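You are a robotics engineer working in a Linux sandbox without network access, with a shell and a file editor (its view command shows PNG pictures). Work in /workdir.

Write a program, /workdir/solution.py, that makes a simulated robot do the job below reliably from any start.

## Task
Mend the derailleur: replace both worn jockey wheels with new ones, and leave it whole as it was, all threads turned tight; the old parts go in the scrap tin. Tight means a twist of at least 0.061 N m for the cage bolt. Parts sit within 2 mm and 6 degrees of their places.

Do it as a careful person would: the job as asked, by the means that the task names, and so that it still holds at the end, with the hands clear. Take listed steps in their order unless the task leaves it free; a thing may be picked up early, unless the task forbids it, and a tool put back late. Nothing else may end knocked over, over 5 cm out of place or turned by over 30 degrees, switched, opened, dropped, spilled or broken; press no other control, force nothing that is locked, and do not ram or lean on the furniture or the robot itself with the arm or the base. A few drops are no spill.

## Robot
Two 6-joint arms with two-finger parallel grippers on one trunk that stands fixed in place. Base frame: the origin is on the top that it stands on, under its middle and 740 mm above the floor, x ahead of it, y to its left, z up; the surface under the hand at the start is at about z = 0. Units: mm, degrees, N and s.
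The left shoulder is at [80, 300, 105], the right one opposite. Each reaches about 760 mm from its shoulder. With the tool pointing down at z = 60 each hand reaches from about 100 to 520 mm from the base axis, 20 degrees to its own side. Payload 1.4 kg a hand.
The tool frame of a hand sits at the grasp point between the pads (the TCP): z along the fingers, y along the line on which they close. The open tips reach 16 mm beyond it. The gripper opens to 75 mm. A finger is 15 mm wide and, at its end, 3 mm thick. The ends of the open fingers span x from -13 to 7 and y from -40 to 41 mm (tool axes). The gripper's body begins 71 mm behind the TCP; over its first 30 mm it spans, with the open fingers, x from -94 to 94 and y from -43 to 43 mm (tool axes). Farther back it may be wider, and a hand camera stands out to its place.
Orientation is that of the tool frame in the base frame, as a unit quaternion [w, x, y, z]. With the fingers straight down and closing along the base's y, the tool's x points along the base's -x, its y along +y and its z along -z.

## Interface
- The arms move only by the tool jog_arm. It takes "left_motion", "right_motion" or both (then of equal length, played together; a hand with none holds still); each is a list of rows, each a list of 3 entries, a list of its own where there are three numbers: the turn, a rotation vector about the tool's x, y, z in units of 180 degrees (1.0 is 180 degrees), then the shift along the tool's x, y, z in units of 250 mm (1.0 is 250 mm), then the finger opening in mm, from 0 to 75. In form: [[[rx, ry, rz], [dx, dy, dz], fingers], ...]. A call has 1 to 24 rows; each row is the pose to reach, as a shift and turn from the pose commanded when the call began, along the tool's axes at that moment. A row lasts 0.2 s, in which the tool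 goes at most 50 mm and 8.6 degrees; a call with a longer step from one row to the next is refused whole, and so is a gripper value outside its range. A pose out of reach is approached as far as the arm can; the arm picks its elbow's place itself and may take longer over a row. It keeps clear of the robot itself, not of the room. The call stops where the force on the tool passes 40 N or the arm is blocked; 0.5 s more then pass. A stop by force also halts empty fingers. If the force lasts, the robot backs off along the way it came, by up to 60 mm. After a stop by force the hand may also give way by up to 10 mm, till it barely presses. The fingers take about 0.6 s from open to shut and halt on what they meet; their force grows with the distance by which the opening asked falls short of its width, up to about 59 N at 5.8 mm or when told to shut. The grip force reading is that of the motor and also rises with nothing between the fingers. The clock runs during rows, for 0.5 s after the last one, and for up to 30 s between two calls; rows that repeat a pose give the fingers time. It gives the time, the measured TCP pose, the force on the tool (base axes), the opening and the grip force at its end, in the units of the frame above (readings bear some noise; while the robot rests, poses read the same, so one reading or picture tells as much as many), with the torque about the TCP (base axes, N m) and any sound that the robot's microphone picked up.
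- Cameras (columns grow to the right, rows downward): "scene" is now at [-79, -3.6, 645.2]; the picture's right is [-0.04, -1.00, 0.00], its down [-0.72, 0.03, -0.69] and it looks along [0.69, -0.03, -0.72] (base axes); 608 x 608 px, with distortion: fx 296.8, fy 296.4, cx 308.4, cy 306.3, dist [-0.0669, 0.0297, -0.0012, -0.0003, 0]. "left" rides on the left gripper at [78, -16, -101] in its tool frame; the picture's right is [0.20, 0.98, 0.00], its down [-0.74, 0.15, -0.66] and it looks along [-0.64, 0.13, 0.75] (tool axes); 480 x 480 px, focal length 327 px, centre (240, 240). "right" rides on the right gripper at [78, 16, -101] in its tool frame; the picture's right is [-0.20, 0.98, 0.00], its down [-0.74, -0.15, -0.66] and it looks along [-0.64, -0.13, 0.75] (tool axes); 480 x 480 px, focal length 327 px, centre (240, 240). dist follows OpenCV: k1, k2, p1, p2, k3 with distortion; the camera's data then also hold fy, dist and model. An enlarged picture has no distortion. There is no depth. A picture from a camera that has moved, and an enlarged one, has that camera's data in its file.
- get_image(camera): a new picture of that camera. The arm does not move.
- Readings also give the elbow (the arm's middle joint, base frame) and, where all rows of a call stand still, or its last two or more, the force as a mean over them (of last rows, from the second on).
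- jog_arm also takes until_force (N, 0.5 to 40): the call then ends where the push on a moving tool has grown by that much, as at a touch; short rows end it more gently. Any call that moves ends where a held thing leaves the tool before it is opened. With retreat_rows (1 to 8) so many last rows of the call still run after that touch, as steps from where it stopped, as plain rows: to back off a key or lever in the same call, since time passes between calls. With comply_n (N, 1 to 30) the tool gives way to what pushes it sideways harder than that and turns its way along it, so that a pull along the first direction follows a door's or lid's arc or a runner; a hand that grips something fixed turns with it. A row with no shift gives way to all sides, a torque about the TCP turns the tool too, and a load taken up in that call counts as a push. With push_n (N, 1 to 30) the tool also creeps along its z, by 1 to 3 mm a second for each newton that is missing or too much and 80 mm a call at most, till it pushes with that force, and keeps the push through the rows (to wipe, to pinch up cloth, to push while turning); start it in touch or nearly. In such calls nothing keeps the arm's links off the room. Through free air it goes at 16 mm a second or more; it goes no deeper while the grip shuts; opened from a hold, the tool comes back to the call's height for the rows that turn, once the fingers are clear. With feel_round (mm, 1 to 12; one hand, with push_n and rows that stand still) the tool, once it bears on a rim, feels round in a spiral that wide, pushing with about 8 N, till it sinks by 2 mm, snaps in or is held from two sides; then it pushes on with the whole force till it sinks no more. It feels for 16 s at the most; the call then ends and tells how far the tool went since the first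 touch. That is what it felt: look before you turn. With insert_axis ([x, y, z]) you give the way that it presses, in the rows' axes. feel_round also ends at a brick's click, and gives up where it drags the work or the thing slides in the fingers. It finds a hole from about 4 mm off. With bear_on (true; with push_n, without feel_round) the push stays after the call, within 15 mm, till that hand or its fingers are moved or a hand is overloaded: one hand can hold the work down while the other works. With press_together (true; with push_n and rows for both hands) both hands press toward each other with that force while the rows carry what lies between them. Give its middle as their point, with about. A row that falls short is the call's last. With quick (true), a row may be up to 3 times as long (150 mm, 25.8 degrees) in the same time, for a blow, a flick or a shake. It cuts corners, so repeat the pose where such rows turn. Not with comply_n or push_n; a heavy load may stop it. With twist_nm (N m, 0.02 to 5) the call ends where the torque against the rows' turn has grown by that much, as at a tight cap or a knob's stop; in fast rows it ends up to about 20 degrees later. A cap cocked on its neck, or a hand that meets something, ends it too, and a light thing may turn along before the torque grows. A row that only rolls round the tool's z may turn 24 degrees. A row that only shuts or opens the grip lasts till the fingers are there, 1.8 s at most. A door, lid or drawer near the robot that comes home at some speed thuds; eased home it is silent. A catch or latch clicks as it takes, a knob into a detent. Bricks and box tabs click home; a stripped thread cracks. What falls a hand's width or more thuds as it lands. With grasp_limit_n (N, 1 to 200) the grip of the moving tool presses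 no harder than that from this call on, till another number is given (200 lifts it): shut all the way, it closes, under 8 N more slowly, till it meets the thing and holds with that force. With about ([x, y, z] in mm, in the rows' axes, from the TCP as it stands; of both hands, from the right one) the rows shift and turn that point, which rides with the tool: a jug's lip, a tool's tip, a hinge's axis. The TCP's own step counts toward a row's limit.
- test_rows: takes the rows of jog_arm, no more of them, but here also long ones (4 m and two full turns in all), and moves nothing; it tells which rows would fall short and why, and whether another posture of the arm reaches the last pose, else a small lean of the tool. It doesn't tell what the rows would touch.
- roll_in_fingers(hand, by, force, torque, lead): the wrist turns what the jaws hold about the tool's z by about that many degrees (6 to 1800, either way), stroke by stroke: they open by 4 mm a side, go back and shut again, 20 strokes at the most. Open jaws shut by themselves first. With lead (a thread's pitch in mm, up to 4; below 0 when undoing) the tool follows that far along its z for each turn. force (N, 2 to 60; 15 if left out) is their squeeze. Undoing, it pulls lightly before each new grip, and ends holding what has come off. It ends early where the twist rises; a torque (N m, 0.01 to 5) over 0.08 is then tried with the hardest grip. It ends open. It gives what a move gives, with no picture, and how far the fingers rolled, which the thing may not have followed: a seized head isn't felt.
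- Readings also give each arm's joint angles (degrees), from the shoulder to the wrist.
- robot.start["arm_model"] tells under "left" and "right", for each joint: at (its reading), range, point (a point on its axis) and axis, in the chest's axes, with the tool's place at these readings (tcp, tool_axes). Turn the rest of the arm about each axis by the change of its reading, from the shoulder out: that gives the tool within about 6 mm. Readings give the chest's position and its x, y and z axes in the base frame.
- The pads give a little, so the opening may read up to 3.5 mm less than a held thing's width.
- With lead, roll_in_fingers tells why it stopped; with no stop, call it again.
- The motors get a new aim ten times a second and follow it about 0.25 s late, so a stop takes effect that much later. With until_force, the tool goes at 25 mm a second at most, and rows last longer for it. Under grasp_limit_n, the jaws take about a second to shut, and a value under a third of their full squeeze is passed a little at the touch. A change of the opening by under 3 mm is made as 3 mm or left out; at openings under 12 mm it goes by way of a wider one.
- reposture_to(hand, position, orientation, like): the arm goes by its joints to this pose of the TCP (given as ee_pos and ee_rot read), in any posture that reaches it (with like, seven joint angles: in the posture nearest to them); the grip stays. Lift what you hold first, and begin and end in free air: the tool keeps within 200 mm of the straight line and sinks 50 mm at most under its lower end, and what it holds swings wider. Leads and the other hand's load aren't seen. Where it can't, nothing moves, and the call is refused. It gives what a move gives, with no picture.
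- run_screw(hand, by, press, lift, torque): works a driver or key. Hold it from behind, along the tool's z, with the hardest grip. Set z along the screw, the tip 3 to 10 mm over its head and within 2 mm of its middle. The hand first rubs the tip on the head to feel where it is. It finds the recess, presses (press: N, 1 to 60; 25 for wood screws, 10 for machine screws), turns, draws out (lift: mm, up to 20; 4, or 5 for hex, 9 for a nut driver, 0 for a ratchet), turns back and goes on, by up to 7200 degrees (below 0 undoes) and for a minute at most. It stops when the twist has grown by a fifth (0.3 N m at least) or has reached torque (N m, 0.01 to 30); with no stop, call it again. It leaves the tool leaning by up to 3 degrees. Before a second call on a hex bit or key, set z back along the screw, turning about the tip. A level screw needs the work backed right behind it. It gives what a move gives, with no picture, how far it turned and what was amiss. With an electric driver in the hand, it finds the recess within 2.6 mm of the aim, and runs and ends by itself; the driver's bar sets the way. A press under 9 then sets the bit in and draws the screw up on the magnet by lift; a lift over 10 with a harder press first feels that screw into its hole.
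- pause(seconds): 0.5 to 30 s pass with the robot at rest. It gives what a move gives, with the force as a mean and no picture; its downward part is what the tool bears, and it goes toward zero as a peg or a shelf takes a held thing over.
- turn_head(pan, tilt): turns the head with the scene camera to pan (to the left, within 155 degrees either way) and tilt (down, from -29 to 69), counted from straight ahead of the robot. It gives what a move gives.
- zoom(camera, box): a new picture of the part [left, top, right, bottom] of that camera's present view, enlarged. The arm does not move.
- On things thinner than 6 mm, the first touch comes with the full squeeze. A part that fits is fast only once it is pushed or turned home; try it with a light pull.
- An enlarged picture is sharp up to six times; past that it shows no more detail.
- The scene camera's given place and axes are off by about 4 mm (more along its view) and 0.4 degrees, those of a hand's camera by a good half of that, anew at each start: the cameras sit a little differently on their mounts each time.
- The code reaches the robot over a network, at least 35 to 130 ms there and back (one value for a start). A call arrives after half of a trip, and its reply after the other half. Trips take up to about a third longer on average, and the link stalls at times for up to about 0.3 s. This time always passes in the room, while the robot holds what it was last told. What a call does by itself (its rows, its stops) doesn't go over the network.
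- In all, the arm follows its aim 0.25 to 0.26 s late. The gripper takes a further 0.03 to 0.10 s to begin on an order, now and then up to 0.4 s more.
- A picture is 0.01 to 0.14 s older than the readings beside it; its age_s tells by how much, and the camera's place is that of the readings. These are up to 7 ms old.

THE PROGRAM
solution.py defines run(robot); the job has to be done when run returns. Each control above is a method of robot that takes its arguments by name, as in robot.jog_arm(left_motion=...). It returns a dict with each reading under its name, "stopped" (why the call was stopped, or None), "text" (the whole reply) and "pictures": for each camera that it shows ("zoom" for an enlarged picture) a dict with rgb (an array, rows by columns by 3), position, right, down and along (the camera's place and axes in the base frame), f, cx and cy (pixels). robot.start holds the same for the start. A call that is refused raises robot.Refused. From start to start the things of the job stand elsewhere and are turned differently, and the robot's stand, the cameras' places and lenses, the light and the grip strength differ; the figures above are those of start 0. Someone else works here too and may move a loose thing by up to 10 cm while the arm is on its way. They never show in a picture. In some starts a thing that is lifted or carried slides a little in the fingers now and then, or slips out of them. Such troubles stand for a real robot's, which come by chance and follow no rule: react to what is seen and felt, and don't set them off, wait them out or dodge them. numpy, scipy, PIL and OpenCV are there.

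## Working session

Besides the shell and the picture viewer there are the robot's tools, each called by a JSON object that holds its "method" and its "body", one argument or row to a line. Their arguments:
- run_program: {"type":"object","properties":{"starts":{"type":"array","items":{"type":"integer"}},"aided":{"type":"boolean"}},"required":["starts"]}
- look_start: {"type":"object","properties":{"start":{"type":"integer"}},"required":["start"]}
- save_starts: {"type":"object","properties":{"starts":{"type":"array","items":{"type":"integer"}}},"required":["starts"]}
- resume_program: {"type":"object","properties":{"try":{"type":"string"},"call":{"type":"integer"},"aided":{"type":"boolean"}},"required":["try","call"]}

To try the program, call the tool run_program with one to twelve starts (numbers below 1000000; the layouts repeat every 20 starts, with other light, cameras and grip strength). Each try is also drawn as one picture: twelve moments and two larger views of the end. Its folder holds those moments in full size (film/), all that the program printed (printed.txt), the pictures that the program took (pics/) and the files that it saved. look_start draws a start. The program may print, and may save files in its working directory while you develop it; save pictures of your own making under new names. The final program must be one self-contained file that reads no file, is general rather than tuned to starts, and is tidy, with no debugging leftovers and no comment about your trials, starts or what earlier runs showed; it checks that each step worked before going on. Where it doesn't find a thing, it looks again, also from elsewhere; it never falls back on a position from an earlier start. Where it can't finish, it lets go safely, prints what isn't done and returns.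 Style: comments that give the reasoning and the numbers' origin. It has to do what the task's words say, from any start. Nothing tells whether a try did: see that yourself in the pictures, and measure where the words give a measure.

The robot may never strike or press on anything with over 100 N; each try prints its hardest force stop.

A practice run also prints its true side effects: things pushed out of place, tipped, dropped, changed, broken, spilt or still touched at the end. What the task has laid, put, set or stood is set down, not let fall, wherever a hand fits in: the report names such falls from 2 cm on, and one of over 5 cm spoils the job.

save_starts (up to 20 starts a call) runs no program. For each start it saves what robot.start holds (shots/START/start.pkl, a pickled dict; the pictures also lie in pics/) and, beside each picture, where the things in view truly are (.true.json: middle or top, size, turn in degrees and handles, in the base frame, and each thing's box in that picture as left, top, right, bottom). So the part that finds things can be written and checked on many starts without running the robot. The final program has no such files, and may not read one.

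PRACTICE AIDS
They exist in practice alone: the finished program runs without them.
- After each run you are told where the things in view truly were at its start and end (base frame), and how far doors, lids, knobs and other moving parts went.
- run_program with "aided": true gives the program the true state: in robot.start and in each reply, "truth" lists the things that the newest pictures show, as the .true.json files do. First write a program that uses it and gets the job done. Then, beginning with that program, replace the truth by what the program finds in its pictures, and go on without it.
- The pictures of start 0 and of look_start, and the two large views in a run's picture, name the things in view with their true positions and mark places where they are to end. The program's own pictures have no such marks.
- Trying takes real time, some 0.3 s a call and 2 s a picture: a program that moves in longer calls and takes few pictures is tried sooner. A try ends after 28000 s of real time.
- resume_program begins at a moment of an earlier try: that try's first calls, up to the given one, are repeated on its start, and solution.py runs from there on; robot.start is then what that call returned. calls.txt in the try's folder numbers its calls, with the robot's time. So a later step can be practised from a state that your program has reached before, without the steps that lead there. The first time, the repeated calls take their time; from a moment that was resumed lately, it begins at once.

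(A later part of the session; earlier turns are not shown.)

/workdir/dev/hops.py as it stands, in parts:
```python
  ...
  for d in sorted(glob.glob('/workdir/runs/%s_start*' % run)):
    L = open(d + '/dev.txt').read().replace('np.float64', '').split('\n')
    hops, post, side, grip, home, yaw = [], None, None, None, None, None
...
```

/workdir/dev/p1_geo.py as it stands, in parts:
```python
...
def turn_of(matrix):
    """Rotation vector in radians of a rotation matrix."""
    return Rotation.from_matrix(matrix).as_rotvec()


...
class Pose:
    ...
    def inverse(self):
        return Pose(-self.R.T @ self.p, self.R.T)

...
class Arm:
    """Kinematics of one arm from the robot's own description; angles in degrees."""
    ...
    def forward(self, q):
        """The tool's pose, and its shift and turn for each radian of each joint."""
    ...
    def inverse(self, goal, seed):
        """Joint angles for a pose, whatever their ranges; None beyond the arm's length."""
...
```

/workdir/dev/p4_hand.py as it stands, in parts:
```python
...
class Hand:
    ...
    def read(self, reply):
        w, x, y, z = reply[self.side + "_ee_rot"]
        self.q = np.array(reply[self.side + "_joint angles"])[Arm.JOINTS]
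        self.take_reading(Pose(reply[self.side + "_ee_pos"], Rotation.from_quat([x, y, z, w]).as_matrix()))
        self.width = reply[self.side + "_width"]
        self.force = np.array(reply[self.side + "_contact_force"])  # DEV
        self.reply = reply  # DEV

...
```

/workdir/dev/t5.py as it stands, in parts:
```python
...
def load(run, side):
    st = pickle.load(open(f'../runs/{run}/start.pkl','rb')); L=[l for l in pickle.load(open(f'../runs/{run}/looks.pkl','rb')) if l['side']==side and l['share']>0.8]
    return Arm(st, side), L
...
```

```bash
cd /workdir/dev; cat e21.py; ls ../runs | tail -30; cat ../runs/034*/dev.txt | sed 's/np.float64//g' | cut -c1-220 | head -150
```

```text
def run(robot):
    robot = Counted(robot)
    try:
        job = restore('/workdir/runs/033_start42/ck_8.pkl', robot); B = job.bench
        part = B.new[0]; seats = lambda: [Seat(level(B.posts[0], WHEEL_Z), 10)]
        cost, hand, seat, yaw, yaw_there = job.choose(part, seats())
        job.use(hand); job.hover(hand, vec(*seat.pose.p[:2], POST_TOP + 14), yaw_there, NEW.opening); job.see_post(hand, 0)
        seat = seats()[0]; job.take(hand, part, yaw)
        job.hover(hand, seat.pose.p + up(16), yaw_there); job.see_load(hand)
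        rim = seat.pose.p + up(10); over = lambda aim, rise=0.0: hand.at(rim + np.r_[aim, rise], yaw_there)
        def snap(tag):
            view = hand.zoom(hand.place + up(2), 34); tool = hand.pose; axes = block_diag(tool.R, tool.R)
            fit = find_part(view, NEW.shape, tool @ hand.grip, axes @ spread_of((2, 0.6, 1.5), (3, 8, 4)) @ axes.T)
            note_fit(tag, view, fit, tool @ hand.grip)
            view = hand.zoom(hand.place + up(4), 9); note_fit('bore', view, Fit(fit.pose))
        aims = [(0, 0), (3.5, 0), (0, 3.5), (-3.5, 0), (0, -3.5), (0, 0), (-1, -1), (1, -1), (-1, 1), (1, 1), (0, 0), (-2, 0), (0, -2), (0, 0)]
        for aim in aims:
            hand.move(over((0, 0), 2.5), 25); hand.settle(over((0, 0)), 1.0, (1, 4), 0.6); hand.look()
            hand.settle(over(aim), 0.5, (1, 4), 3, 3); before = hand.place - rim
            snap('before')
            hand.dip(rim[2] - 6.4)
            say('hop', aim, 'from', before, 'to', hand.place - rim, 'F', hand.force)
            snap('landed')
            if rim[2] - hand.place[2] < 3.3:
                hand.dip(hand.place[2] - 10); say('   deeper', hand.place - rim, 'F', hand.force); snap('deeper')
            hand.dip(rim[2] + 2.5, rest=True)
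            hand.move(over((0, 0), 6), 40); hand.look(); job.see_load(hand)
        for aim in ring(0, 0, 1.8, 5):
            hand.move(over((0, 0), 2.5), 25); hand.settle(over((0, 0)), 1.0, (1, 4), 0.6); hand.look()
            hand.settle(over(aim), 0.5, (1, 4), 3, 3); hand.dip(rim[2] - 3)
            say('feel', aim, hand.place - rim)
            hand.send([hand.command] * 4, push_n=8, feel_round=5); hand.forget_command(); show(hand, 'felt %s' % (hand.place - rim)); snap('felt')
            hand.move(hand.pose.shifted(z=rim[2] + 6 - hand.place[2]), 20); hand.move(over((0, 0), 6), 40); hand.look(); job.see_load(hand)
    finally: save()
031_start12
032_start20
032_start21
032_start26
032_start27
032_start32
032_start33
032_start34
032_start38
033_start42
033_start47
033_start49
033_start52
033_start53
033_start54
033_start55
033_start58
034_start42
035_start62
035_start63
035_start64
035_start65
035_start68
035_start70
035_start71
035_start74
035_start75
035_start76
035_start77
035_start79
choose right new wheel [2.56 1.17] left [-39.78 -35.8   50.  ] ((-39.56535110765401), (-136.31128209544175))
  fit 0 post 0 86 0.98 [-40.6 -34.9  56. ] yaw -0.0 tilt 0.0 moved [-0.82  0.9   0.  ] [-0.  0. -0.]
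  tin [  47.5 -217.5    9. ] 2.0 0.00 [0. 0. 0.]
  fit 1 right new wheel 247 0.9 [-69.84 144.54  24.45] yaw -8.1 tilt 0.2 moved [ 0.16 -0.46 -0.55] [ 0.12 -0.14 -8.12]
  fit 2 right new wheel 203 0.88 [-69.42 144.97  24.24] yaw -7.8 tilt 0.3 moved [ 0.42  0.43 -0.22] [-0.01 -0.09  0.36]
holds right new wheel [-0.73  0.02 12.54] l t 635.6 tip [-69.97 145.39  21.77] yaw -39.7 tilt 0.7 w 46.2 grip 32.8 F [-0.4 -0.4 -0.3] T [-0.01, -0.06, -0.04]  
  fit 3 held right new wheel 205 0.88 [-40.89 -33.53  66.75] yaw -104.3 tilt 0.1 moved [-0.12 -0.16 -0.21] [ 0.04 -0.12  0.12]
  fit 4 before 205 0.86 [-39.39 -34.15  61.84] yaw -104.3 tilt 0.6 moved [-0.02 -0.03 -0.04] [-0.06 -0.08  0.09]
  fit 5 bore 0 0.0 [-39.39 -34.15  61.84] yaw -104.3 tilt 0.6 moved [0. 0. 0.] [0. 0. 0.]
hop (0, 0) from [ 1.06 -1.28  1.34] to [ 0.23  0.28 -1.68] F [-0.6  1.5  1.2]
  fit 6 landed 196 0.84 [-40.2  -32.12  59.03] yaw -104.1 tilt 1.6 moved [0.03 0.04 0.1 ] [-1.41  0.92  0.28]
  fit 7 bore 0 0.0 [-40.2  -32.12  59.03] yaw -104.1 tilt 1.6 moved [0. 0. 0.] [0. 0. 0.]
   deeper [ 0.53  0.08 -1.88] F [-1.6  1.3  2.1]
  fit 8 deeper 205 0.85 [-39.83 -32.38  58.84] yaw -104.1 tilt 1.7 moved [ 0.01 -0.    0.04] [-1.53  0.99  0.3 ]
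  fit 9 bore 0 0.0 [-39.83 -32.38  58.84] yaw -104.1 tilt 1.7 moved [0. 0. 0.] [0. 0. 0.]
  fit 10 held right new wheel 205 0.86 [-39.88 -31.78  66.42] yaw -104.0 tilt 1.9 moved [0.02 0.01 0.08] [-1.51  1.09  0.28]
  fit 11 before 203 0.84 [-36.45 -33.28  63.56] yaw -103.7 tilt 0.3 moved [0.01 0.03 0.06] [ 0.01 -0.2   0.13]
  fit 12 bore 0 0.0 [-36.45 -33.28  63.56] yaw -103.7 tilt 0.3 moved [0. 0. 0.] [0. 0. 0.]
hop (3.5, 0) from [ 3.94 -0.46  2.9 ] to [ 3.2   0.39 -1.8 ] F [-0.9  1.2  1.5]
  fit 13 landed 197 0.85 [-37.05 -32.29  58.9 ] yaw -103.6 tilt 0.9 moved [-0.    0.06  0.07] [-0.43  0.22  0.25]
  fit 14 bore 0 0.0 [-37.05 -32.29  58.9 ] yaw -103.6 tilt 0.9 moved [0. 0. 0.] [0. 0. 0.]
   deeper [ 3.49  0.54 -1.94] F [-1.3  1.9  2.8]
  fit 15 deeper 208 0.86 [-36.63 -32.32  58.62] yaw -103.5 tilt 1.0 moved [-0.    0.03  0.03] [-0.62  0.32  0.26]
  fit 16 bore 0 0.0 [-36.63 -32.32  58.62] yaw -103.5 tilt 1.0 moved [0. 0. 0.] [0. 0. 0.]
  fit 17 held right new wheel 198 0.86 [-39.08 -33.04  63.08] yaw -103.5 tilt 0.7 moved [0.03 0.07 0.08] [-0.62  0.4   0.22]
  fit 18 before 212 0.87 [-40.64 -28.01  61.77] yaw -103.7 tilt 0.3 moved [ 0.   -0.03 -0.02] [-0.09 -0.05  0.05]
  fit 19 bore 0 0.0 [-40.64 -28.01  61.77] yaw -103.7 tilt 0.3 moved [0. 0. 0.] [0. 0. 0.]
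hop (0, 3.5) from [0.72 4.2  0.97] to [-0.2  4.2 -1.7] F [-1.3  1.2  2.1]
  fit 20 landed 207 0.83 [-40.31 -28.53  58.76] yaw -103.6 tilt 0.8 moved [-0.01 -0.02  0.  ] [-0.87  0.51  0.21]
  fit 21 bore 0 0.0 [-40.31 -28.53  58.76] yaw -103.6 tilt 0.8 moved [0. 0. 0.] [0. 0. 0.]
   deeper [ 0.1   4.37 -1.77] F [-1.9  3.6  1.5]
  fit 22 deeper 206 0.84 [-40.1  -28.16  58.92] yaw -103.5 tilt 0.8 moved [-0.   -0.01  0.02] [-0.97  0.47  0.28]
  fit 23 bore 0 0.0 [-40.1  -28.16  58.92] yaw -103.5 tilt 0.8 moved [0. 0. 0.] [0. 0. 0.]
  fit 24 held right new wheel 189 0.76 [-40.01 -32.01  64.4 ] yaw -103.3 tilt 3.1 moved [0.03 0.02 0.14] [-2.6   2.01  0.45]
  fit 25 before 186 0.76 [-43.49 -33.19  62.22] yaw -103.1 tilt 0.7 moved [-0.    0.01 -0.03] [-0.46 -0.    0.16]
  fit 26 bore 0 0.0 [-43.49 -33.19  62.22] yaw -103.1 tilt 0.7 moved [0. 0. 0.] [0. 0. 0.]
hop (-3.5, 0) from [-2.61 -0.47  2.03] to [-3.75  0.02 -1.72] F [ 1.4 -1.9  2.8]
  fit 27 landed 188 0.78 [-43.9  -32.6   58.76] yaw -103.1 tilt 0.3 moved [ 0.    0.01 -0.02] [-0.51 -0.08  0.18]
  fit 28 bore 0 0.0 [-43.9  -32.6   58.76] yaw -103.1 tilt 0.3 moved [0. 0. 0.] [0. 0. 0.]
   deeper [-3.67  0.43 -1.82] F [-3.1  4.5  0.9]
  fit 29 deeper 191 0.78 [-44.23 -32.52  58.61] yaw -103.1 tilt 0.3 moved [-0.   -0.01 -0.03] [-0.53 -0.07  0.22]
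  fit 30 bore 0 0.0 [-44.23 -32.52  58.61] yaw -103.1 tilt 0.3 moved [0. 0. 0.] [0. 0. 0.]
  fit 31 held right new wheel 190 0.77 [-40.83 -32.62  67.73] yaw -103.2 tilt 0.4 moved [-0.   -0.02 -0.05] [-0.38  0.03  0.21]
  fit 32 before 173 0.76 [-39.79 -35.82  64.68] yaw -102.8 tilt 0.1 moved [0.03 0.05 0.08] [ 0.01 -0.29  0.13]
  fit 33 bore 0 0.0 [-39.79 -35.82  64.68] yaw -102.8 tilt 0.1 moved [0. 0. 0.] [0. 0. 0.]
hop (0, -3.5) from [ 0.16 -2.96  3.66] to [-0.06 -2.98 -2.23] F [0.2 1.2 0.8]
  fit 34 landed 183 0.74 [-40.18 -35.77  58.47] yaw -102.7 tilt 0.9 moved [0.02 0.08 0.18] [-0.61  0.23  0.32]
  fit 35 bore 0 0.0 [-40.18 -35.77  58.47] yaw -102.7 tilt 0.9 moved [0. 0. 0.] [0. 0. 0.]
   deeper [-0.48 -2.23 -9.36] F [-1.6  2.7 -0.8]
  fit 36 deeper 202 0.8 [-40.68 -34.79  51.37] yaw -102.6 tilt 1.9 moved [-0.02  0.03  0.07] [-0.81  0.51  0.34]
  fit 37 bore 0 0.0 [-40.68 -34.79  51.37] yaw -102.6 tilt 1.9 moved [0. 0. 0.] [0. 0. 0.]
  fit 38 held right new wheel 181 0.75 [-40.19 -32.88  62.64] yaw -102.7 tilt 1.2 moved [-0.04 -0.01 -0.05] [-0.76  0.63  0.29]
  fit 39 before 190 0.75 [-40.57 -32.64  60.58] yaw -102.3 tilt 0.6 moved [0.02 0.02 0.15] [-0.06 -0.09  0.16]
  fit 40 bore 0 0.0 [-40.57 -32.64  60.58] yaw -102.3 tilt 0.6 moved [0. 0. 0.] [0. 0. 0.]
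hop (0, 0) from [-0.13  0.16 -0.15] to [-0.44  0.57 -1.83] F [-2.   2.2  0.7]
  fit 41 landed 172 0.74 [-40.74 -31.96  58.68] yaw -102.3 tilt 0.3 moved [0.02 0.02 0.17] [-0.   -0.32  0.26]
  fit 42 bore 0 0.0 [-40.74 -31.96  58.68] yaw -102.3 tilt 0.3 moved [0. 0. 0.] [0. 0. 0.]
   deeper [-0.36  0.52 -1.98] F [-2.3  2.7  1. ]
  fit 43 deeper 181 0.76 [-40.8  -32.03  58.7 ] yaw -102.3 tilt 0.3 moved [0.03 0.03 0.24] [ 0.1  -0.35  0.27]
  fit 44 bore 0 0.0 [-40.8  -32.03  58.7 ] yaw -102.3 tilt 0.3 moved [0. 0. 0.] [0. 0. 0.]
  fit 45 held right new wheel 185 0.76 [-40.95 -32.43  68.44] yaw -102.4 tilt 0.3 moved [-0.01 -0.02  0.11] [-0.01 -0.17  0.29]
  fit 46 before 182 0.77 [-41.29 -33.93  62.15] yaw -102.3 tilt 0.5 moved [0.   0.01 0.14] [ 0.57 -0.57  0.23]
  fit 47 bore 0 0.0 [-41.29 -33.93  62.15] yaw -102.3 tilt 0.5 moved [0. 0. 0.] [0. 0. 0.]
hop (-1, -1) from [-1.04 -1.58  1.72] to [-0.81  0.23 -1.98] F [-1.9  3.7 -0.1]
  fit 48 landed 188 0.78 [-41.33 -32.44  58.71] yaw -102.2 tilt 0.6 moved [0.01 0.02 0.22] [ 0.18 -0.33  0.27]
  fit 49 bore 0 0.0 [-41.33 -32.44  58.71] yaw -102.2 tilt 0.6 moved [0. 0. 0.] [0. 0. 0.]
   deeper [-1.56 -0.49 -2.28] F [-4.   7.4  0.8]
  fit 50 deeper 176 0.77 [-41.41 -32.62  58.85] yaw -102.3 tilt 0.9 moved [0.01 0.01 0.14] [ 0.1  -0.27  0.27]
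  fit 51 bore 0 0.0 [-41.41 -32.62  58.85] yaw -102.3 tilt 0.9 moved [0. 0. 0.] [0. 0. 0.]
  fit 52 held right new wheel 187 0.78 [-39.9  -32.04  67.1 ] yaw -102.4 tilt 0.2 moved [0.01 0.01 0.19] [ 0.02 -0.28  0.34]
  fit 53 before 176 0.76 [-39.43 -33.99  62.98] yaw -102.3 tilt 0.2 moved [0.02 0.03 0.01] [ 0.14 -0.04  0.05]
  fit 54 bore 0 0.0 [-39.43 -33.99  62.98] yaw -102.3 tilt 0.2 moved [0. 0. 0.] [0. 0. 0.]
hop (1, -1) from [ 0.86 -1.03  2.48] to [ 1.16 -0.73 -1.64] F [-1.7  2.1  1.3]
  fit 55 landed 192 0.78 [-39.54 -33.41  58.7 ] yaw -102.2 tilt 0.4 moved [0.01 0.03 0.03] [-0.13  0.13  0.09]
  fit 56 bore 0 0.0 [-39.54 -33.41  58.7 ] yaw -102.2 tilt 0.4 moved [0. 0. 0.] [0. 0. 0.]
   deeper [ 0.85 -0.79 -1.77] F [-1.5  3.3  1.9]
  fit 57 deeper 181 0.77 [-39.59 -33.49  58.8 ] yaw -102.3 tilt 0.4 moved [0.02 0.05 0.05] [-0.14  0.07  0.12]
  fit 58 bore 0 0.0 [-39.59 -33.49  58.8 ] yaw -102.3 tilt 0.4 moved [0. 0. 0.] [0. 0. 0.]
  fit 59 held right new wheel 177 0.75 [-39.73 -32.85  67.02] yaw -102.2 tilt 0.3 moved [ 0.    0.01 -0.06] [-0.15  0.2   0.07]
  fit 60 before 179 0.75 [-41.74 -31.45  59.78] yaw -102.1 tilt 0.9 moved [0.   0.01 0.07] [-0.   -0.1   0.09]
  fit 61 bore 0 0.0 [-41.74 -31.45  59.78] yaw -102.1 tilt 0.9 moved [0. 0. 0.] [0. 0. 0.]
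hop (-1, 1) from [-1.31  1.49 -0.93] to [-1.19  0.69 -2.01] F [-0.8  0.5  2.1]
  fit 62 landed 177 0.74 [-41.53 -32.29  58.61] yaw -102.1 tilt 0.7 moved [-0.    0.03  0.1 ] [-0.02 -0.16  0.16]
  fit 63 bore 0 0.0 [-41.53 -32.29  58.61] yaw -102.1 tilt 0.7 moved [0. 0. 0.] [0. 0. 0.]
   deeper [-1.2   0.82 -2.13] F [-2.1  2.9  1.6]
  fit 64 deeper 181 0.76 [-41.58 -32.19  58.47] yaw -102.1 tilt 0.6 moved [0.01 0.03 0.12] [-0.03 -0.23  0.19]
  fit 65 bore 0 0.0 [-41.58 -32.19  58.47] yaw -102.1 tilt 0.6 moved [0. 0. 0.] [0. 0. 0.]
  fit 66 held right new wheel 176 0.76 [-39.96 -32.85  66.16] yaw -101.9 tilt 0.3 moved [-0.03 -0.03 -0.06] [-0.06  0.04  0.12]
  fit 67 before 177 0.76 [-39.55 -32.36  61.38] yaw -102.0 tilt 0.2 moved [ 0.01 -0.    0.02] [-0.06 -0.1   0.05]
  fit 68 bore 0 0.0 [-39.55 -32.36  61.38] yaw -102.0 tilt 0.2 moved [0. 0. 0.] [0. 0. 0.]
hop (1, 1) from [0.93 0.47 0.76] to [ 0.73  1.33 -1.94] F [-2.8  3.6 -0.1]
  fit 69 landed 176 0.76 [-39.52 -31.38  58.68] yaw -102.0 tilt 0.6 moved [0.03 0.04 0.12] [-0.02 -0.11  0.07]
  fit 70 bore 0 0.0 [-39.52 -31.38  58.68] yaw -102.0 tilt 0.6 moved [0. 0. 0.] [0. 0. 0.]
   deeper [ 1.04  1.23 -2.13] F [-1.2  0.5  2.7]
  fit 71 deeper 175 0.75 [-39.28 -31.52  58.47] yaw -102.0 tilt 0.6 moved [0.01 0.01 0.05] [-0.01 -0.04  0.06]
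  fit 72 bore 0 0.0 [-39.28 -31.52  58.47] yaw -102.0 tilt 0.6 moved [0. 0. 0.] [0. 0. 0.]
  fit 73 held right new wheel 178 0.75 [-40.37 -32.5   65.33] yaw -102.0 tilt 0.3 moved [-0.   -0.01  0.01] [-0.05  0.13  0.06]
  fit 74 before 176 0.75 [-40.89 -32.02  61.99] yaw -101.7 tilt 0.4 moved [0.04 0.06 0.18] [ 0.07 -0.33  0.18]
  fit 75 bore 0 0.0 [-40.89 -32.02  61.99] yaw -101.7 tilt 0.4 moved [0. 0. 0.] [0. 0. 0.]
hop (0, 0) from [-0.58  0.72  1.63] to [ 0.24 -0.34 -1.77] F [-0.7 -0.1  1.8]
  fit 76 landed 176 0.75 [-39.9  -33.04  58.61] yaw -101.7 tilt 0.4 moved [0.03 0.03 0.11] [-0.01 -0.21  0.15]
  fit 77 bore 0 0.0 [-39.9  -33.04  58.61] yaw -101.7 tilt 0.4 moved [0. 0. 0.] [0. 0. 0.]
   deeper [ 0.43 -0.26 -1.94] F [ 0.  -0.7  4.2]
  fit 78 deeper 181 0.75 [-40.25 -33.12  58.44] yaw -101.8 tilt 0.4 moved [0.02 0.02 0.1 ] [-0.03 -0.1   0.12]
  fit 79 bore 0 0.0 [-40.25 -33.12  58.44] yaw -101.8 tilt 0.4 moved [0. 0. 0.] [0. 0. 0.]
  fit 80 held right new wheel 181 0.76 [-40.09 -32.37  67.11] yaw -101.8 tilt 0.2 moved [0.02 0.03 0.13] [ 0.09 -0.17  0.15]
  fit 81 before 182 0.76 [-42.26 -32.98  60.51] yaw -101.8 tilt 0.9 moved [ 0.   -0.01 -0.01] [-0.11 -0.05  0.04]
  fit 82 bore 0 0.0 [-42.26 -32.98  60.51] yaw -101.8 tilt 0.9 moved [0. 0. 0.] [0. 0. 0.]
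hop (-2, 0) from [-1.89 -0.2   0.09] to [-1.77 -0.03 -2.13] F [-1.   0.2  1.8]
  fit 83 landed 181 0.74 [-42.17 -32.63  58.41] yaw -101.9 tilt 0.9 moved [-0.   -0.02  0.  ] [-0.14 -0.03  0.05]
  fit 84 bore 0 0.0 [-42.17 -32.63  58.41] yaw -101.9 tilt 0.9 moved [0. 0. 0.] [0. 0. 0.]
   deeper [-2.11 -0.25 -2.22] F [-2.6  4.4  0.2]
  fit 85 deeper 177 0.74 [-42.54 -33.03  58.  ] yaw -101.9 tilt 0.8 moved [-0.   -0.01  0.01] [-0.02 -0.05  0.04]
  fit 86 bore 0 0.0 [-42.54 -33.03  58.  ] yaw -101.9 tilt 0.8 moved [0. 0. 0.] [0. 0. 0.]
  fit 87 held right new wheel 169 0.74 [-40.86 -34.54  65.69] yaw -101.8 tilt 0.3 moved [-0.02 -0.02 -0.05] [ 0.01 -0.09  0.12]
  fit 88 before 176 0.75 [-40.34 -34.81  63.3 ] yaw -101.7 tilt 0.5 moved [0.01 0.02 0.05] [-0.08 -0.03  0.05]
  fit 89 bore 0 0.0 [-40.34 -34.81  63.3 ] yaw -101.7 tilt 0.5 moved [0. 0. 0.] [0. 0. 0.]
hop (0, -2) from [-0.02 -2.24  2.98] to [ 0.19 -2.08 -2.09] F [-2.3  3.1  0.2]
  fit 90 landed 178 0.75 [-40.11 -34.92  58.3 ] yaw -101.6 tilt 0.4 moved [-0.03 -0.03 -0.05] [-0.13  0.03  0.1 ]
  fit 91 bore 0 0.0 [-40.11 -34.92  58.3 ] yaw -101.6 tilt 0.4 moved [0. 0. 0.] [0. 0. 0.]
   deeper [ 0.7  -2.77 -2.89] F [-0.5  0.8  2. ]
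  fit 92 deeper 182 0.76 [-39.86 -35.58  57.93] yaw -101.6 tilt 0.4 moved [0.01 0.03 0.12] [0.06 0.07 0.12]
  fit 93 bore 0 0.0 [-39.86 -35.58  57.93] yaw -101.6 tilt 0.4 moved [0. 0. 0.] [0. 0. 0.]
  fit 94 held right new wheel 180 0.77 [-39.28 -31.33  64.58] yaw -101.6 tilt 0.3 moved [0.02 0.03 0.15] [-0.   -0.    0.12]
  fit 95 before 173 0.74 [-40.16 -32.16  60.57] yaw -101.5 tilt 0.7 moved [ 0.   -0.   -0.01] [0.04 0.04 0.04]
  fit 96 bore 0 0.0 [-40.16 -32.16  60.57] yaw -101.5 tilt 0.7 moved [0. 0. 0.] [0. 0. 0.]
hop (0, 0) from [0.26 0.41 0.21] to [ 0.05  0.39 -1.74] F [-1.5  2.7  1.1]
  fit 97 landed 174 0.74 [-40.2  -32.71  58.42] yaw -101.5 tilt 0.8 moved [-0.02 -0.04 -0.1 ] [-0.05  0.06  0.07]
  fit 98 bore 0 0.0 [-40.2  -32.71  58.42] yaw -101.5 tilt 0.8 moved [0. 0. 0.] [0. 0. 0.]
   deeper [ 0.15  0.23 -1.87] F [-1.3  1.7  2.8]
  fit 99 deeper 173 0.74 [-40.48 -32.66  58.42] yaw -101.6 tilt 0.8 moved [-0.04 -0.05 -0.13] [-0.09  0.06  0.1 ]
  fit 100 bore 0 0.0 [-40.48 -32.66  58.42] yaw -101.6 tilt 0.8 moved [0. 0. 0.] [0. 0. 0.]
  fit 101 held right new wheel 177 0.76 [-40.86 -32.23  66.67] yaw -101.4 tilt 0.4 moved [-0.01 -0.04 -0.13] [-0.18  0.1   0.08]
feel [1.8 0. ] [ 1.7   0.59 -1.38]
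felt [ 0.   -1.48 -3.48] l t 887.9 tip [-39.71 -35.38  53.98] yaw -135.8 tilt 10.5 w 45.9 grip 31.0 F [ 2.4 -0.9 12.2] T [-0.09, 0.1, -0.08]  the left tool went since the first touch: [0.6, -0.3, -0.2]
  fit 102 felt 163 0.68 [-40.67 -34.06  57.78] yaw -100.8 tilt 1.5 moved [-0.01  0.07  0.63] [-2.35  1.83  0.46]
  fit 103 bore 0 0.0 [-40.67 -34.06  57.78] yaw -100.8 tilt 1.5 moved [0. 0. 0.] [0. 0. 0.]
  fit 104 held right new wheel 153 0.63 [-38.28 -33.16  57.39] yaw -100.4 tilt 4.0 moved [-0.08 -0.05  0.13] [-2.73  2.37  0.42]
feel [0.56 1.71] [ -0.38  -3.24 -11.54]
felt [ -0.67  -4.59 -13.57] l t 928.5 tip [-40.29 -38.44  43.77] yaw -136.0 tilt 10.4 w 45.9 grip 30.6 F [ 2.  -1.8 13.2] T [0.02, 0.18, -0.04]  the left tool went since the first touch: [0.1, -0.4, -0.3]
  fit 105 felt 182 0.76 [-41.39 -37.34  47.42] yaw -100.7 tilt 1.1 moved [0.02 0.   0.49] [0.   0.09 0.32]
  fit 106 bore 0 0.0 [-41.39 -37.34  47.42] yaw -100.7 tilt 1.1 moved [0. 0. 0.] [0. 0. 0.]
  fit 107 held right new wheel 185 0.76 [-40.28 -37.44  48.49] yaw -100.2 tilt 1.6 moved [0.05 0.02 0.56] [0.02 0.13 0.36]
feel [-1.46  1.06] [ -6.65 -17.13  -3.06]
felt [ -5.53 -15.57 -11.63] l t 968.4 tip [-44.99 -49.81  45.11] yaw -138.1 tilt 9.4 w 45.9 grip 30.6 F [ 0.  -4.2  9.7] T [0.14, -0.01, 0.03]  the left tool went since the first touch: [-0.9, 1.0, -6.0]
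  fit 108 felt 41 0.19 [-45.94 -48.09  49.15] yaw -102.7 tilt 9.1 moved [0.05 0.07 0.49] [ 8.5  -5.7   0.95]
  fit 109 bore 0 0.0 [-45.94 -48.09  49.15] yaw -102.7 tilt 9.1 moved [0. 0. 0.] [0. 0. 0.]
  look 38 left t 973.4 fit 91 0.94 tip [-51.56 -29.83  51.75] surprise [-2.9  -2.08  0.4 ] yaw -136.3 tilt 10.5 chi 28
  fit 110 held right new wheel 44 0.19 [-52.1  -31.23  54.64] yaw -103.0 tilt 5.6 moved [ 0.21 -0.25 -0.35] [ 4.14 -4.27 -2.27]
feel [-1.46 -1.06] [-0.41 -3.12 -2.01]
```

```bash
cd /workdir/dev; cat p1_geo.py; cat sends.py; cat lib3.py
```

```text
import itertools
from contextlib import suppress
from dataclasses import dataclass

import cv2
import numpy as np
from scipy.linalg import block_diag
from scipy.spatial.transform import Rotation

# ----------------------------------------------------------------------------------------------
# Geometry.  Lengths are in mm.  "Board frame": origin under the job board's middle, on the table
# top; x runs along the board's short side away from the robot, y to the left, z up.
# ----------------------------------------------------------------------------------------------


def vec(*values):
    return np.array(values, float)


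def norm(v):
    return float(np.linalg.norm(v))


def turn(rotvec):
    """Rotation matrix of a rotation vector in radians."""
    return cv2.Rodrigues(np.asarray(rotvec, float))[0]


def turn_of(matrix):
    """Rotation vector in radians of a rotation matrix."""
    return Rotation.from_matrix(matrix).as_rotvec()


def about_z(degrees):
    return turn(vec(0, 0, np.radians(degrees)))


def wrap(angle, period=360.0):
    return (angle + period / 2) % period - period / 2


def pointing_down(yaw):
    """Tool axes with the fingers straight down.  At yaw 0 the camera is on the robot's side."""
    return about_z(yaw) @ np.diag([-1.0, 1.0, -1.0])


def spread_of(shift, degrees):
    """Covariance of a pose from the spreads of its shift and its turn (a number or one for each axis)."""
    return np.diag(np.r_[np.ones(3) * shift, np.ones(3) * np.radians(degrees)] ** 2)


class Pose:
    """A rigid transform: the place p and the axes R of one frame in another."""

    def __init__(self, p=(0, 0, 0), R=np.eye(3)):
        self.p, self.R = np.array(p, float), np.array(R, float)

    def __matmul__(self, other):
        return Pose(self.p + self.R @ other.p, self.R @ other.R)

    def __call__(self, points):
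        return np.asarray(points, float) @ self.R.T + self.p

    def inverse(self):
        return Pose(-self.R.T @ self.p, self.R.T)

    def shifted(self, x=0.0, y=0.0, z=0.0):
        return Pose(self.p + vec(x, y, z), self.R)

    def stepped(self, step):
        """Shifted by step[:3] and turned by step[3:] about its own place, in the outer axes."""
        return Pose(self.p + step[:3], turn(step[3:]) @ self.R)

    def step_to(self, other):
        return np.r_[other.p - self.p, turn_of(other.R @ self.R.T)]

    @property
    def yaw(self):
        """Heading of the y axis, which is the same for a part and for a tool pointing down."""
        return float(np.degrees(np.arctan2(-self.R[0, 1], self.R[1, 1])))

    @property
    def tilt(self):
        return float(np.degrees(np.arccos(min(1.0, abs(self.R[2, 2])))))


SHOULDER, ELBOW, PITCH, SWING, ROLL = 1, 2, 3, 4, 5  # among the six joints; the last three are the wrist's


class Arm:
    """Kinematics of one arm from the robot's own description; angles in degrees."""

    JOINTS = [0, 1, 3, 4, 5, 6]  # entry 2 of the description has no axis and no range

    def __init__(self, start, side):
        model, chest = start["arm_model"][side], np.array(start["chest position"])
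        self.at = np.array(model["at"])[self.JOINTS]
        self.range = np.array(model["range"])[self.JOINTS]
        self.points = np.array(model["point"])[self.JOINTS] + chest
        axes = np.array(model["axis"])[self.JOINTS]
        self.axes = axes / np.linalg.norm(axes, axis=1)[:, None]
        self.tool = Pose(model["tcp"] + chest, turn(turn_of(np.array(model["tool_axes"]).T)))

    def forward(self, q):
        """The tool's pose, and its shift and turn for each radian of each joint."""
        R, shift, axes, points = np.eye(3), np.zeros(3), [], []
        for axis, point, angle in zip(self.axes, self.points, np.radians(q - self.at)):
            axes.append(R @ axis)
            points.append(R @ point + shift)
            R = R @ turn(axis * angle)
            shift = points[-1] - R @ point
        pose, axes = Pose(shift, R) @ self.tool, np.array(axes)
        return pose, np.vstack([np.cross(axes, pose.p - np.array(points)).T, axes.T])

    def inverse(self, goal, seed):
        """Joint angles for a pose, whatever their ranges; None beyond the arm's length."""
        q, weight = seed.copy(), vec(1, 1, 1, 200, 200, 200)  # 200 mm: the wrist's length
        for _ in range(40):
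            pose, jacobian = self.forward(q)
            error, jacobian = pose.step_to(goal) * weight, jacobian * weight[:, None]
            if norm(error) < 0.01:
                return q
            step = np.degrees(np.linalg.solve(jacobian.T @ jacobian + 10 * np.eye(6), jacobian.T @ error))
            q += step * min(1.0, 25 / np.abs(step).max())
        return None

    def bearing(self, point):
        """Heading in degrees from the arm's first axis to a point."""
        return float(np.degrees(np.arctan2(*(point[:2] - self.points[0, :2])[::-1])))

    def aimed_at(self, pose):
        """Rough joint angles for a pose with the fingers down, to start the search from."""
        bearing = self.bearing(pose.p)
        return vec(bearing * self.axes[0, 2], 20, 85, 70, 90, wrap(pose.yaw - bearing) * np.sign(self.axes[5, 2]))

    def margins(self, q):
        return np.minimum(q - self.range[:, 0], self.range[:, 1] - q)


# What a surface is made of.  VAGUE things hide others but their own outline is not trusted;
# ANY stands for a background that is not known.
MAT, WOOD, DARK, STEEL, RED, VAGUE, ANY = range(7)


class Solid:
    """A convex prism along its frame's z, with points on its edges for the cameras to find.

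    circle (x, y, radius) marks it as a cylinder; holes are such circles, drilled through it.
    """

    def __init__(self, outline, z0, z1, stuff, spacing=None, circle=None, holes=(), pose=Pose()):
        self.outline, self.z0, self.z1, self.stuff = np.array(outline, float), z0, z1, stuff
        self.spacing, self.circle, self.holes, self.pose = spacing, circle, holes, pose
        sides = np.roll(self.outline, -1, 0) - self.outline
        out = np.c_[sides[:, 1], -sides[:, 0]] / np.linalg.norm(sides, axis=1)[:, None]
        self.normals = np.vstack([np.c_[out, np.zeros(len(out))], [[0, 0, 1], [0, 0, -1]]]) @ pose.R.T
        self.offsets = np.r_[(out * self.outline).sum(1), z1, -z0] + self.normals @ pose.p

    def at(self, pose):
        return Solid(self.outline, self.z0, self.z1, self.stuff, self.spacing, self.circle, self.holes, pose @ self.pose)

    def edges(self, eye):
        """Points on the edges, and the edges' directions there."""
        points, ways = [np.zeros((0, 3))], [np.zeros((0, 3))]
        levels = [] if self.spacing is None else {self.z0, self.z1}

        def line(a, b):
            count = int(norm(b - a) / self.spacing)
            points.append(a + np.outer((np.arange(count) + 0.8) / (count + 0.6), b - a))
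            ways.append(np.tile((b - a) / (norm(b - a) + 1e-9), (count, 1)))

        def rim(x, y, radius, z):
            out = ring(0, 0, 1, int(2 * np.pi * radius / self.spacing))
            points.append(np.c_[(x, y) + radius * out, np.full(len(out), z)])
            ways.append(np.c_[-out[:, 1], out[:, 0], np.zeros(len(out))])

        for z in levels:
            for circle in [*self.holes, self.circle] if self.circle else self.holes:
                rim(*circle, z)
            for a, b in [] if self.circle else zip(self.outline, np.roll(self.outline, -1, 0)):
                line(np.r_[a, z], np.r_[b, z])
        if levels:
            feet = self.outline
            if self.circle:  # a cylinder's flanks are the two lines where the sight grazes it
                sight = self.pose.inverse()(eye)[:2] - self.circle[:2]
                angles = np.arctan2(sight[1], sight[0]) + vec(-1, 1) * np.arccos(min(1.0, self.circle[2] / norm(sight)))
                feet = self.circle[:2] + self.circle[2] * np.c_[np.cos(angles), np.sin(angles)]
            for foot in feet:
                line(np.r_[foot, self.z0], np.r_[foot, self.z1])
        return self.pose(np.vstack(points)), np.vstack(ways) @ self.pose.R.T

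    def hit(self, eye, rays):
        """How far each ray goes till it meets the solid; infinite where it passes."""
        slope = rays @ self.normals.T
        slope[slope == 0] = 1e-12
        crossing = (self.offsets - self.normals @ eye) / slope
        enter, leave = np.where(slope < 0, crossing, -np.inf).max(1), np.where(slope > 0, crossing, np.inf).min(1)
        meets = (enter > 0) & (enter <= leave + 1e-6)
        if self.holes:
            holes = np.array(self.holes)
            ends = self.pose.inverse()(eye + rays * np.array([enter, leave])[..., None])
            meets &= ~(np.linalg.norm(ends[:, :, None, :2] - holes[:, :2], axis=3) < holes[:, 2]).all(0).any(1)
        return np.where(meets, enter, np.inf)

    def clearance(self, points):
        """About how far the nearest of the points is outside of the solid."""
        return float((points @ self.normals.T - self.offsets).max(1).min())


def ring(x, y, radius, count):
    angles = np.arange(count) * 2 * np.pi / count
    return np.c_[x + radius * np.cos(angles), y + radius * np.sin(angles)]


def box(x0, x1, y0, y1, z0, z1, stuff, spacing=None):
    return Solid([(x0, y0), (x1, y0), (x1, y1), (x0, y1)], z0, z1, stuff, spacing)


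def cylinder(x, y, radius, z0, z1, stuff, spacing=None, holes=()):
    # 20 sides, 0.6 % larger so that they straddle the circle.
    return Solid(ring(x, y, 1.006 * radius, 20), z0, z1, stuff, spacing, (x, y, radius), holes)


def first_hit(solids, eye, rays, beyond):
    """For each ray: how far it goes, and what it meets."""
    reaches = np.array([np.full(len(rays), 1e9)] + [solid.hit(eye, rays) for solid in solids])
    return reaches.min(0), np.array([beyond] + [solid.stuff for solid in solids])[reaches.argmin(0)]


def placed(solids, pose):
    return [solid.at(pose) for solid in solids]


def room_between(points, solids):
    return min(solid.clearance(points) for solid in solids)
import pickle, sys, numpy as np
np.set_printoptions(precision=2, suppress=True, linewidth=200)
run=sys.argv[1]; S=pickle.load(open('/workdir/runs/%s/sends.pkl'%run,'rb'))
for a,b in zip(sys.argv[2::2],sys.argv[3::2]):
    for s in S:
        if float(a)<=s['t']<=float(b): print(s['side'][0], s['t'], len(s['cs']), 'dq', s['q1']-s['q0'], 'q1-c', s['q1']-s['cs'][-1], 'w', s['w'], 'F', s['F'], 'T', s['T'], (s['stopped'] or '')[:40])
    print()
exec(open('/workdir/dev/lib2.py').read())
exec(open('/workdir/dev/p4_hand.py').read())
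def shot(s):
    st=pickle.load(open(f'/workdir/shots/{s}/start.pkl','rb')); p=dict(st['pictures']['scene']); j=json.load(open(f'/workdir/shots/{s}/pics/000_scene.json'))
    K=np.array([[p['f'],0,p['cx']-.5],[0,j.get('fy',p['f']),p['cy']-.5],[0,0,1]]); K2=K.copy(); K2[1,1]=p['f']
    p['rgb']=cv2.undistort(p['rgb'],K,np.array(j['dist']),None,K2)
    T=json.load(open(f'/workdir/shots/{s}/pics/000_scene.true.json'))['things']
    return p,T
def fit_view(run, n):
    f=pickle.load(open(f'/workdir/runs/{run}/fits.pkl','rb'))[n]
    rgb=cv2.imdecode(f['rgb'],-1)
    v=View(dict(rgb=rgb,f=f['f'],cx=f['centre'][0]+.5,cy=f['centre'][1]+.5),Pose(f['cp'],f['cR']),f['ratio'])
    v.hidden=np.unpackbits(f['hidden'])[:v.hidden.size].reshape(v.hidden.shape)>0
    return v,Pose(f['p'],f['R']),(Pose(f['gp'],f['gR']) if f['gp'] is not None else None)
def draw(view, fits, name):
    im = cv2.resize(view.rgb, None, fx=2, fy=2, interpolation=cv2.INTER_CUBIC)
    for fit in fits:
        if hasattr(fit, 'pixels'):
            for u, g in zip(fit.pixels, fit.agree):
                cv2.circle(im, tuple(int(v) for v in np.round((u * 2 + .5) * 16)), 22, (0, 255, 0) if g else (255, 0, 255), -1, cv2.LINE_AA, 4)
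    cv2.imwrite(name, im[..., ::-1])
def look_views(run):
    d=f'/workdir/runs/{run}'; L=pickle.load(open(d+'/looks.pkl','rb')); st=pickle.load(open('/workdir/shots/0/start.pkl','rb'))
    fs=sorted(f for f in glob.glob(d+'/pics/*.png') if f.endswith(('_left.png','_right.png')))
    J=[json.load(open(f[:-4]+'.json')) for f in fs]; out=[]
    for l in L:
        if 'rgb' in l: rgb=cv2.imdecode(l['rgb'],-1)
        else:
            c=(Arm(st,l['side']).forward(l['q'])[0]@nominal_mount(l['side'])).p
            k=int(np.argmin([norm(c-j['position']) for j in J])); rgb=cv2.imread(fs[k])[...,::-1].copy()
        v=View(dict(rgb=rgb,f=l['f'],cx=l['centre'][0]+.5,cy=l['centre'][1]+.5),Pose(l['p'],l['R']))
        v.tool=v.camera@Pose(l['mp'],l['mR']).inverse(); v.hide_fingers(v.tool,l['width']); v.l=l; out.append(v)
    return out
```

```bash
cd /workdir/dev; cat lib2.py | head -20; cat > t44.py <<'EOF'
exec(open('/workdir/dev/lib3.py').read())
import sys
np.set_printoptions(precision=2, suppress=True, linewidth=200)
st=pickle.load(open('/workdir/shots/0/start.pkl','rb'))
for d in sorted(glob.glob('/workdir/runs/%s_start*'%sys.argv[1])):
    L=pickle.load(open(d+'/looks.pkl','rb')); S=pickle.load(open(d+'/sends.pkl','rb'))
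    T={(s['side'],s['t']):s for s in S}
    for side in ('left','right'):
        A=Arm(st,side); D=[]
        for l in L:
            s=T.get((side,l['t']))
            if l['side']==side and s:
                a,b=A.forward(s['q1'])[0],A.forward(l['q'])[0]; r=a.inverse()@b
                D.append(np.r_[r.p,np.degrees(turn_of(r.R))])
        D=np.array(D); print(d[-11:],side,len(D),'median',np.median(D,0),'mad',1.48*np.median(np.abs(D-np.median(D,0)),0))
EOF
python3 t44.py 035; python3 t44.py 033
```

```text
import pickle, glob, json, os
exec(open('/workdir/dev/p1_geo.py').read()); exec(open('/workdir/dev/p2_model.py').read()); exec(open('/workdir/dev/p3_vis.py').read())
np.set_printoptions(precision=2, suppress=True, linewidth=200)
def zoom_view(run, n, look):
    d=f'/workdir/runs/{run}'; l=pickle.load(open(d+'/looks.pkl','rb'))[look]
    j=json.load(open(f'{d}/pics/{n:03d}_zoom.json')); j['rgb']=cv2.imread(f'{d}/pics/{n:03d}_zoom.png')[...,::-1].copy()
    v=View(j,Pose(l['p'],l['R'])); v.tool=v.camera@Pose(l['mp'],l['mR']).inverse(); v.hide_fingers(v.tool,l['width']); return v
def rectify(v, c, z, half=28, s=14):
    g=(np.arange(2*half*s)+.5)/s-half; X,Y=np.meshgrid(g,g)
    P=np.stack([c[0]-Y,c[1]-X,np.full_like(X,z)],-1); u=v.project(P).astype(np.float32)
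    return cv2.remap(v.rgb,u[...,0],u[...,1],cv2.INTER_CUBIC)
035_start62 left 78 median [ 1.66  0.86  0.02  0.1  -0.09  0.01] mad [0.52 0.26 0.19 0.06 0.06 0.05]
035_start62 right 103 median [ 0.7   0.28 -0.04 -0.13 -0.01  0.02] mad [0.44 0.4  0.2  0.07 0.09 0.05]
035_start63 left 36 median [-1.56  1.54 -0.09  0.09 -0.09  0.04] mad [0.45 0.49 0.2  0.05 0.06 0.05]
035_start63 right 92 median [-0.18  0.77 -0.27 -0.03 -0.06 -0.06] mad [0.47 0.7  0.17 0.06 0.06 0.05]
035_start64 left 22 median [-1.48 -0.4   0.22 -0.02  0.09  0.  ] mad [1.31 0.55 0.15 0.08 0.08 0.04]
035_start64 right 91 median [-0.54  0.73  0.12  0.13  0.    0.01] mad [0.68 0.29 0.12 0.11 0.08 0.03]
035_start65 left 68 median [ 2.58 -1.64  0.53 -0.05  0.16  0.03] mad [0.32 0.34 0.24 0.05 0.05 0.05]
035_start65 right 100 median [ 0.68 -0.83 -0.06  0.    0.13  0.07] mad [0.7  0.42 0.15 0.07 0.08 0.04]
035_start68 left 37 median [-0.12  2.43 -0.08 -0.   -0.05  0.03] mad [0.54 0.4  0.25 0.07 0.05 0.06]
035_start68 right 116 median [ 0.31  0.6  -0.03 -0.08  0.07 -0.02] mad [0.35 0.77 0.15 0.07 0.06 0.05]
035_start70 left 92 median [ 2.29 -1.33 -0.02  0.01  0.02 -0.04] mad [0.38 0.63 0.2  0.04 0.06 0.05]
035_start70 right 49 median [ 0.11 -0.73  0.08 -0.01  0.11  0.01] mad [0.49 0.88 0.27 0.08 0.09 0.05]
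035_start71 left 70 median [-2.18 -1.75 -0.45 -0.   -0.14  0.05] mad [0.29 0.2  0.15 0.06 0.04 0.04]
035_start71 right 93 median [-1.01 -0.57  0.09 -0.02 -0.03 -0.07] mad [0.68 0.58 0.13 0.08 0.04 0.05]
035_start74 left 61 median [-0.07  2.68 -0.04 -0.07  0.02 -0.02] mad [0.33 0.34 0.14 0.04 0.06 0.04]
035_start74 right 101 median [ 0.71  0.52  0.15 -0.    0.09 -0.03] mad [0.39 0.8  0.16 0.07 0.08 0.04]
035_start75 left 21 median [-0.06 -2.34  0.16  0.06  0.03  0.04] mad [0.34 0.54 0.2  0.06 0.05 0.06]
035_start75 right 103 median [-0.52 -0.29 -0.46 -0.07 -0.03  0.05] mad [0.27 0.64 0.14 0.06 0.06 0.04]
035_start76 left 118 median [-1.69 -0.92 -0.09  0.14  0.04 -0.02] mad [0.23 0.24 0.16 0.05 0.05 0.05]
035_start76 right 5 median [ 0.36 -0.71  0.21 -0.04 -0.03  0.05] mad [0.03 0.31 0.1  0.04 0.11 0.01]
035_start77 left 190 median [ 0.23 -0.65 -0.04 -0.1  -0.01  0.04] mad [0.86 0.27 0.19 0.06 0.1  0.06]
035_start77 right 54 median [ 0.35 -0.56  0.02 -0.08  0.   -0.  ] mad [0.3  0.33 0.18 0.06 0.06 0.06]
035_start79 left 56 median [ 1.74  0.93 -0.02 -0.09  0.09 -0.04] mad [0.75 0.25 0.2  0.04 0.07 0.06]
035_start79 right 95 median [ 0.84  0.38  0.01  0.06  0.05 -0.07] mad [0.77 0.48 0.19 0.06 0.06 0.06]
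033_start42 left 27 median [ 1.6  -1.18 -0.21  0.01 -0.1   0.04] mad [0.27 0.87 0.17 0.05 0.05 0.05]
033_start42 right 52 median [-0.31  0.48 -0.08 -0.02 -0.11 -0.09] mad [0.56 0.74 0.19 0.03 0.06 0.04]
033_start47 left 87 median [-0.11 -0.02 -0.32  0.01 -0.12  0.1 ] mad [0.77 1.75 0.21 0.06 0.06 0.05]
033_start47 right 43 median [ 0.87  0.09 -0.17 -0.01 -0.1  -0.  ] mad [0.41 0.61 0.21 0.06 0.07 0.04]
033_start49 left 74 median [-0.53 -1.21 -0.46  0.02 -0.13  0.01] mad [1.45 1.23 0.19 0.08 0.06 0.04]
033_start49 right 46 median [ 0.86  0.4   0.01  0.04 -0.09 -0.12] mad [0.45 0.87 0.17 0.06 0.06 0.04]
033_start52 left 2 median [-0.11 -1.18  0.06 -0.01  0.04  0.04] mad [1.37 0.23 0.46 0.02 0.09 0.08]
033_start52 right 124 median [ 0.58  0.83 -0.18 -0.   -0.15 -0.1 ] mad [0.52 0.28 0.15 0.07 0.06 0.05]
033_start53 left 11 median [ 0.39  0.58 -0.32  0.03 -0.16  0.16] mad [0.32 0.45 0.28 0.02 0.07 0.03]
033_start53 right 100 median [ 0.54 -0.17 -0.07  0.01 -0.08  0.04] mad [0.42 0.48 0.2  0.08 0.04 0.06]
033_start54 left 11 median [-1.12  0.39 -0.27 -0.06 -0.17  0.16] mad [0.39 0.3  0.08 0.07 0.05 0.09]
033_start54 right 141 median [ 0.81  0.39 -0.05  0.02 -0.09  0.03] mad [0.45 0.73 0.14 0.04 0.06 0.04]
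033_start55 left 17 median [ 0.81  1.01 -0.34 -0.04 -0.18  0.02] mad [0.17 0.2  0.13 0.08 0.05 0.05]
033_start55 right 71 median [ 0.11 -0.24 -0.14  0.05 -0.1  -0.08] mad [0.71 0.42 0.14 0.04 0.08 0.06]
033_start58 left 11 median [-0.99  0.01 -0.32 -0.02 -0.09 -0.01] mad [0.81 0.76 0.13 0.04 0.06 0.04]
033_start58 right 102 median [ 0.61  0.57 -0.13  0.02 -0.11 -0.09] mad [0.47 0.6  0.17 0.06 0.06 0.06]
```

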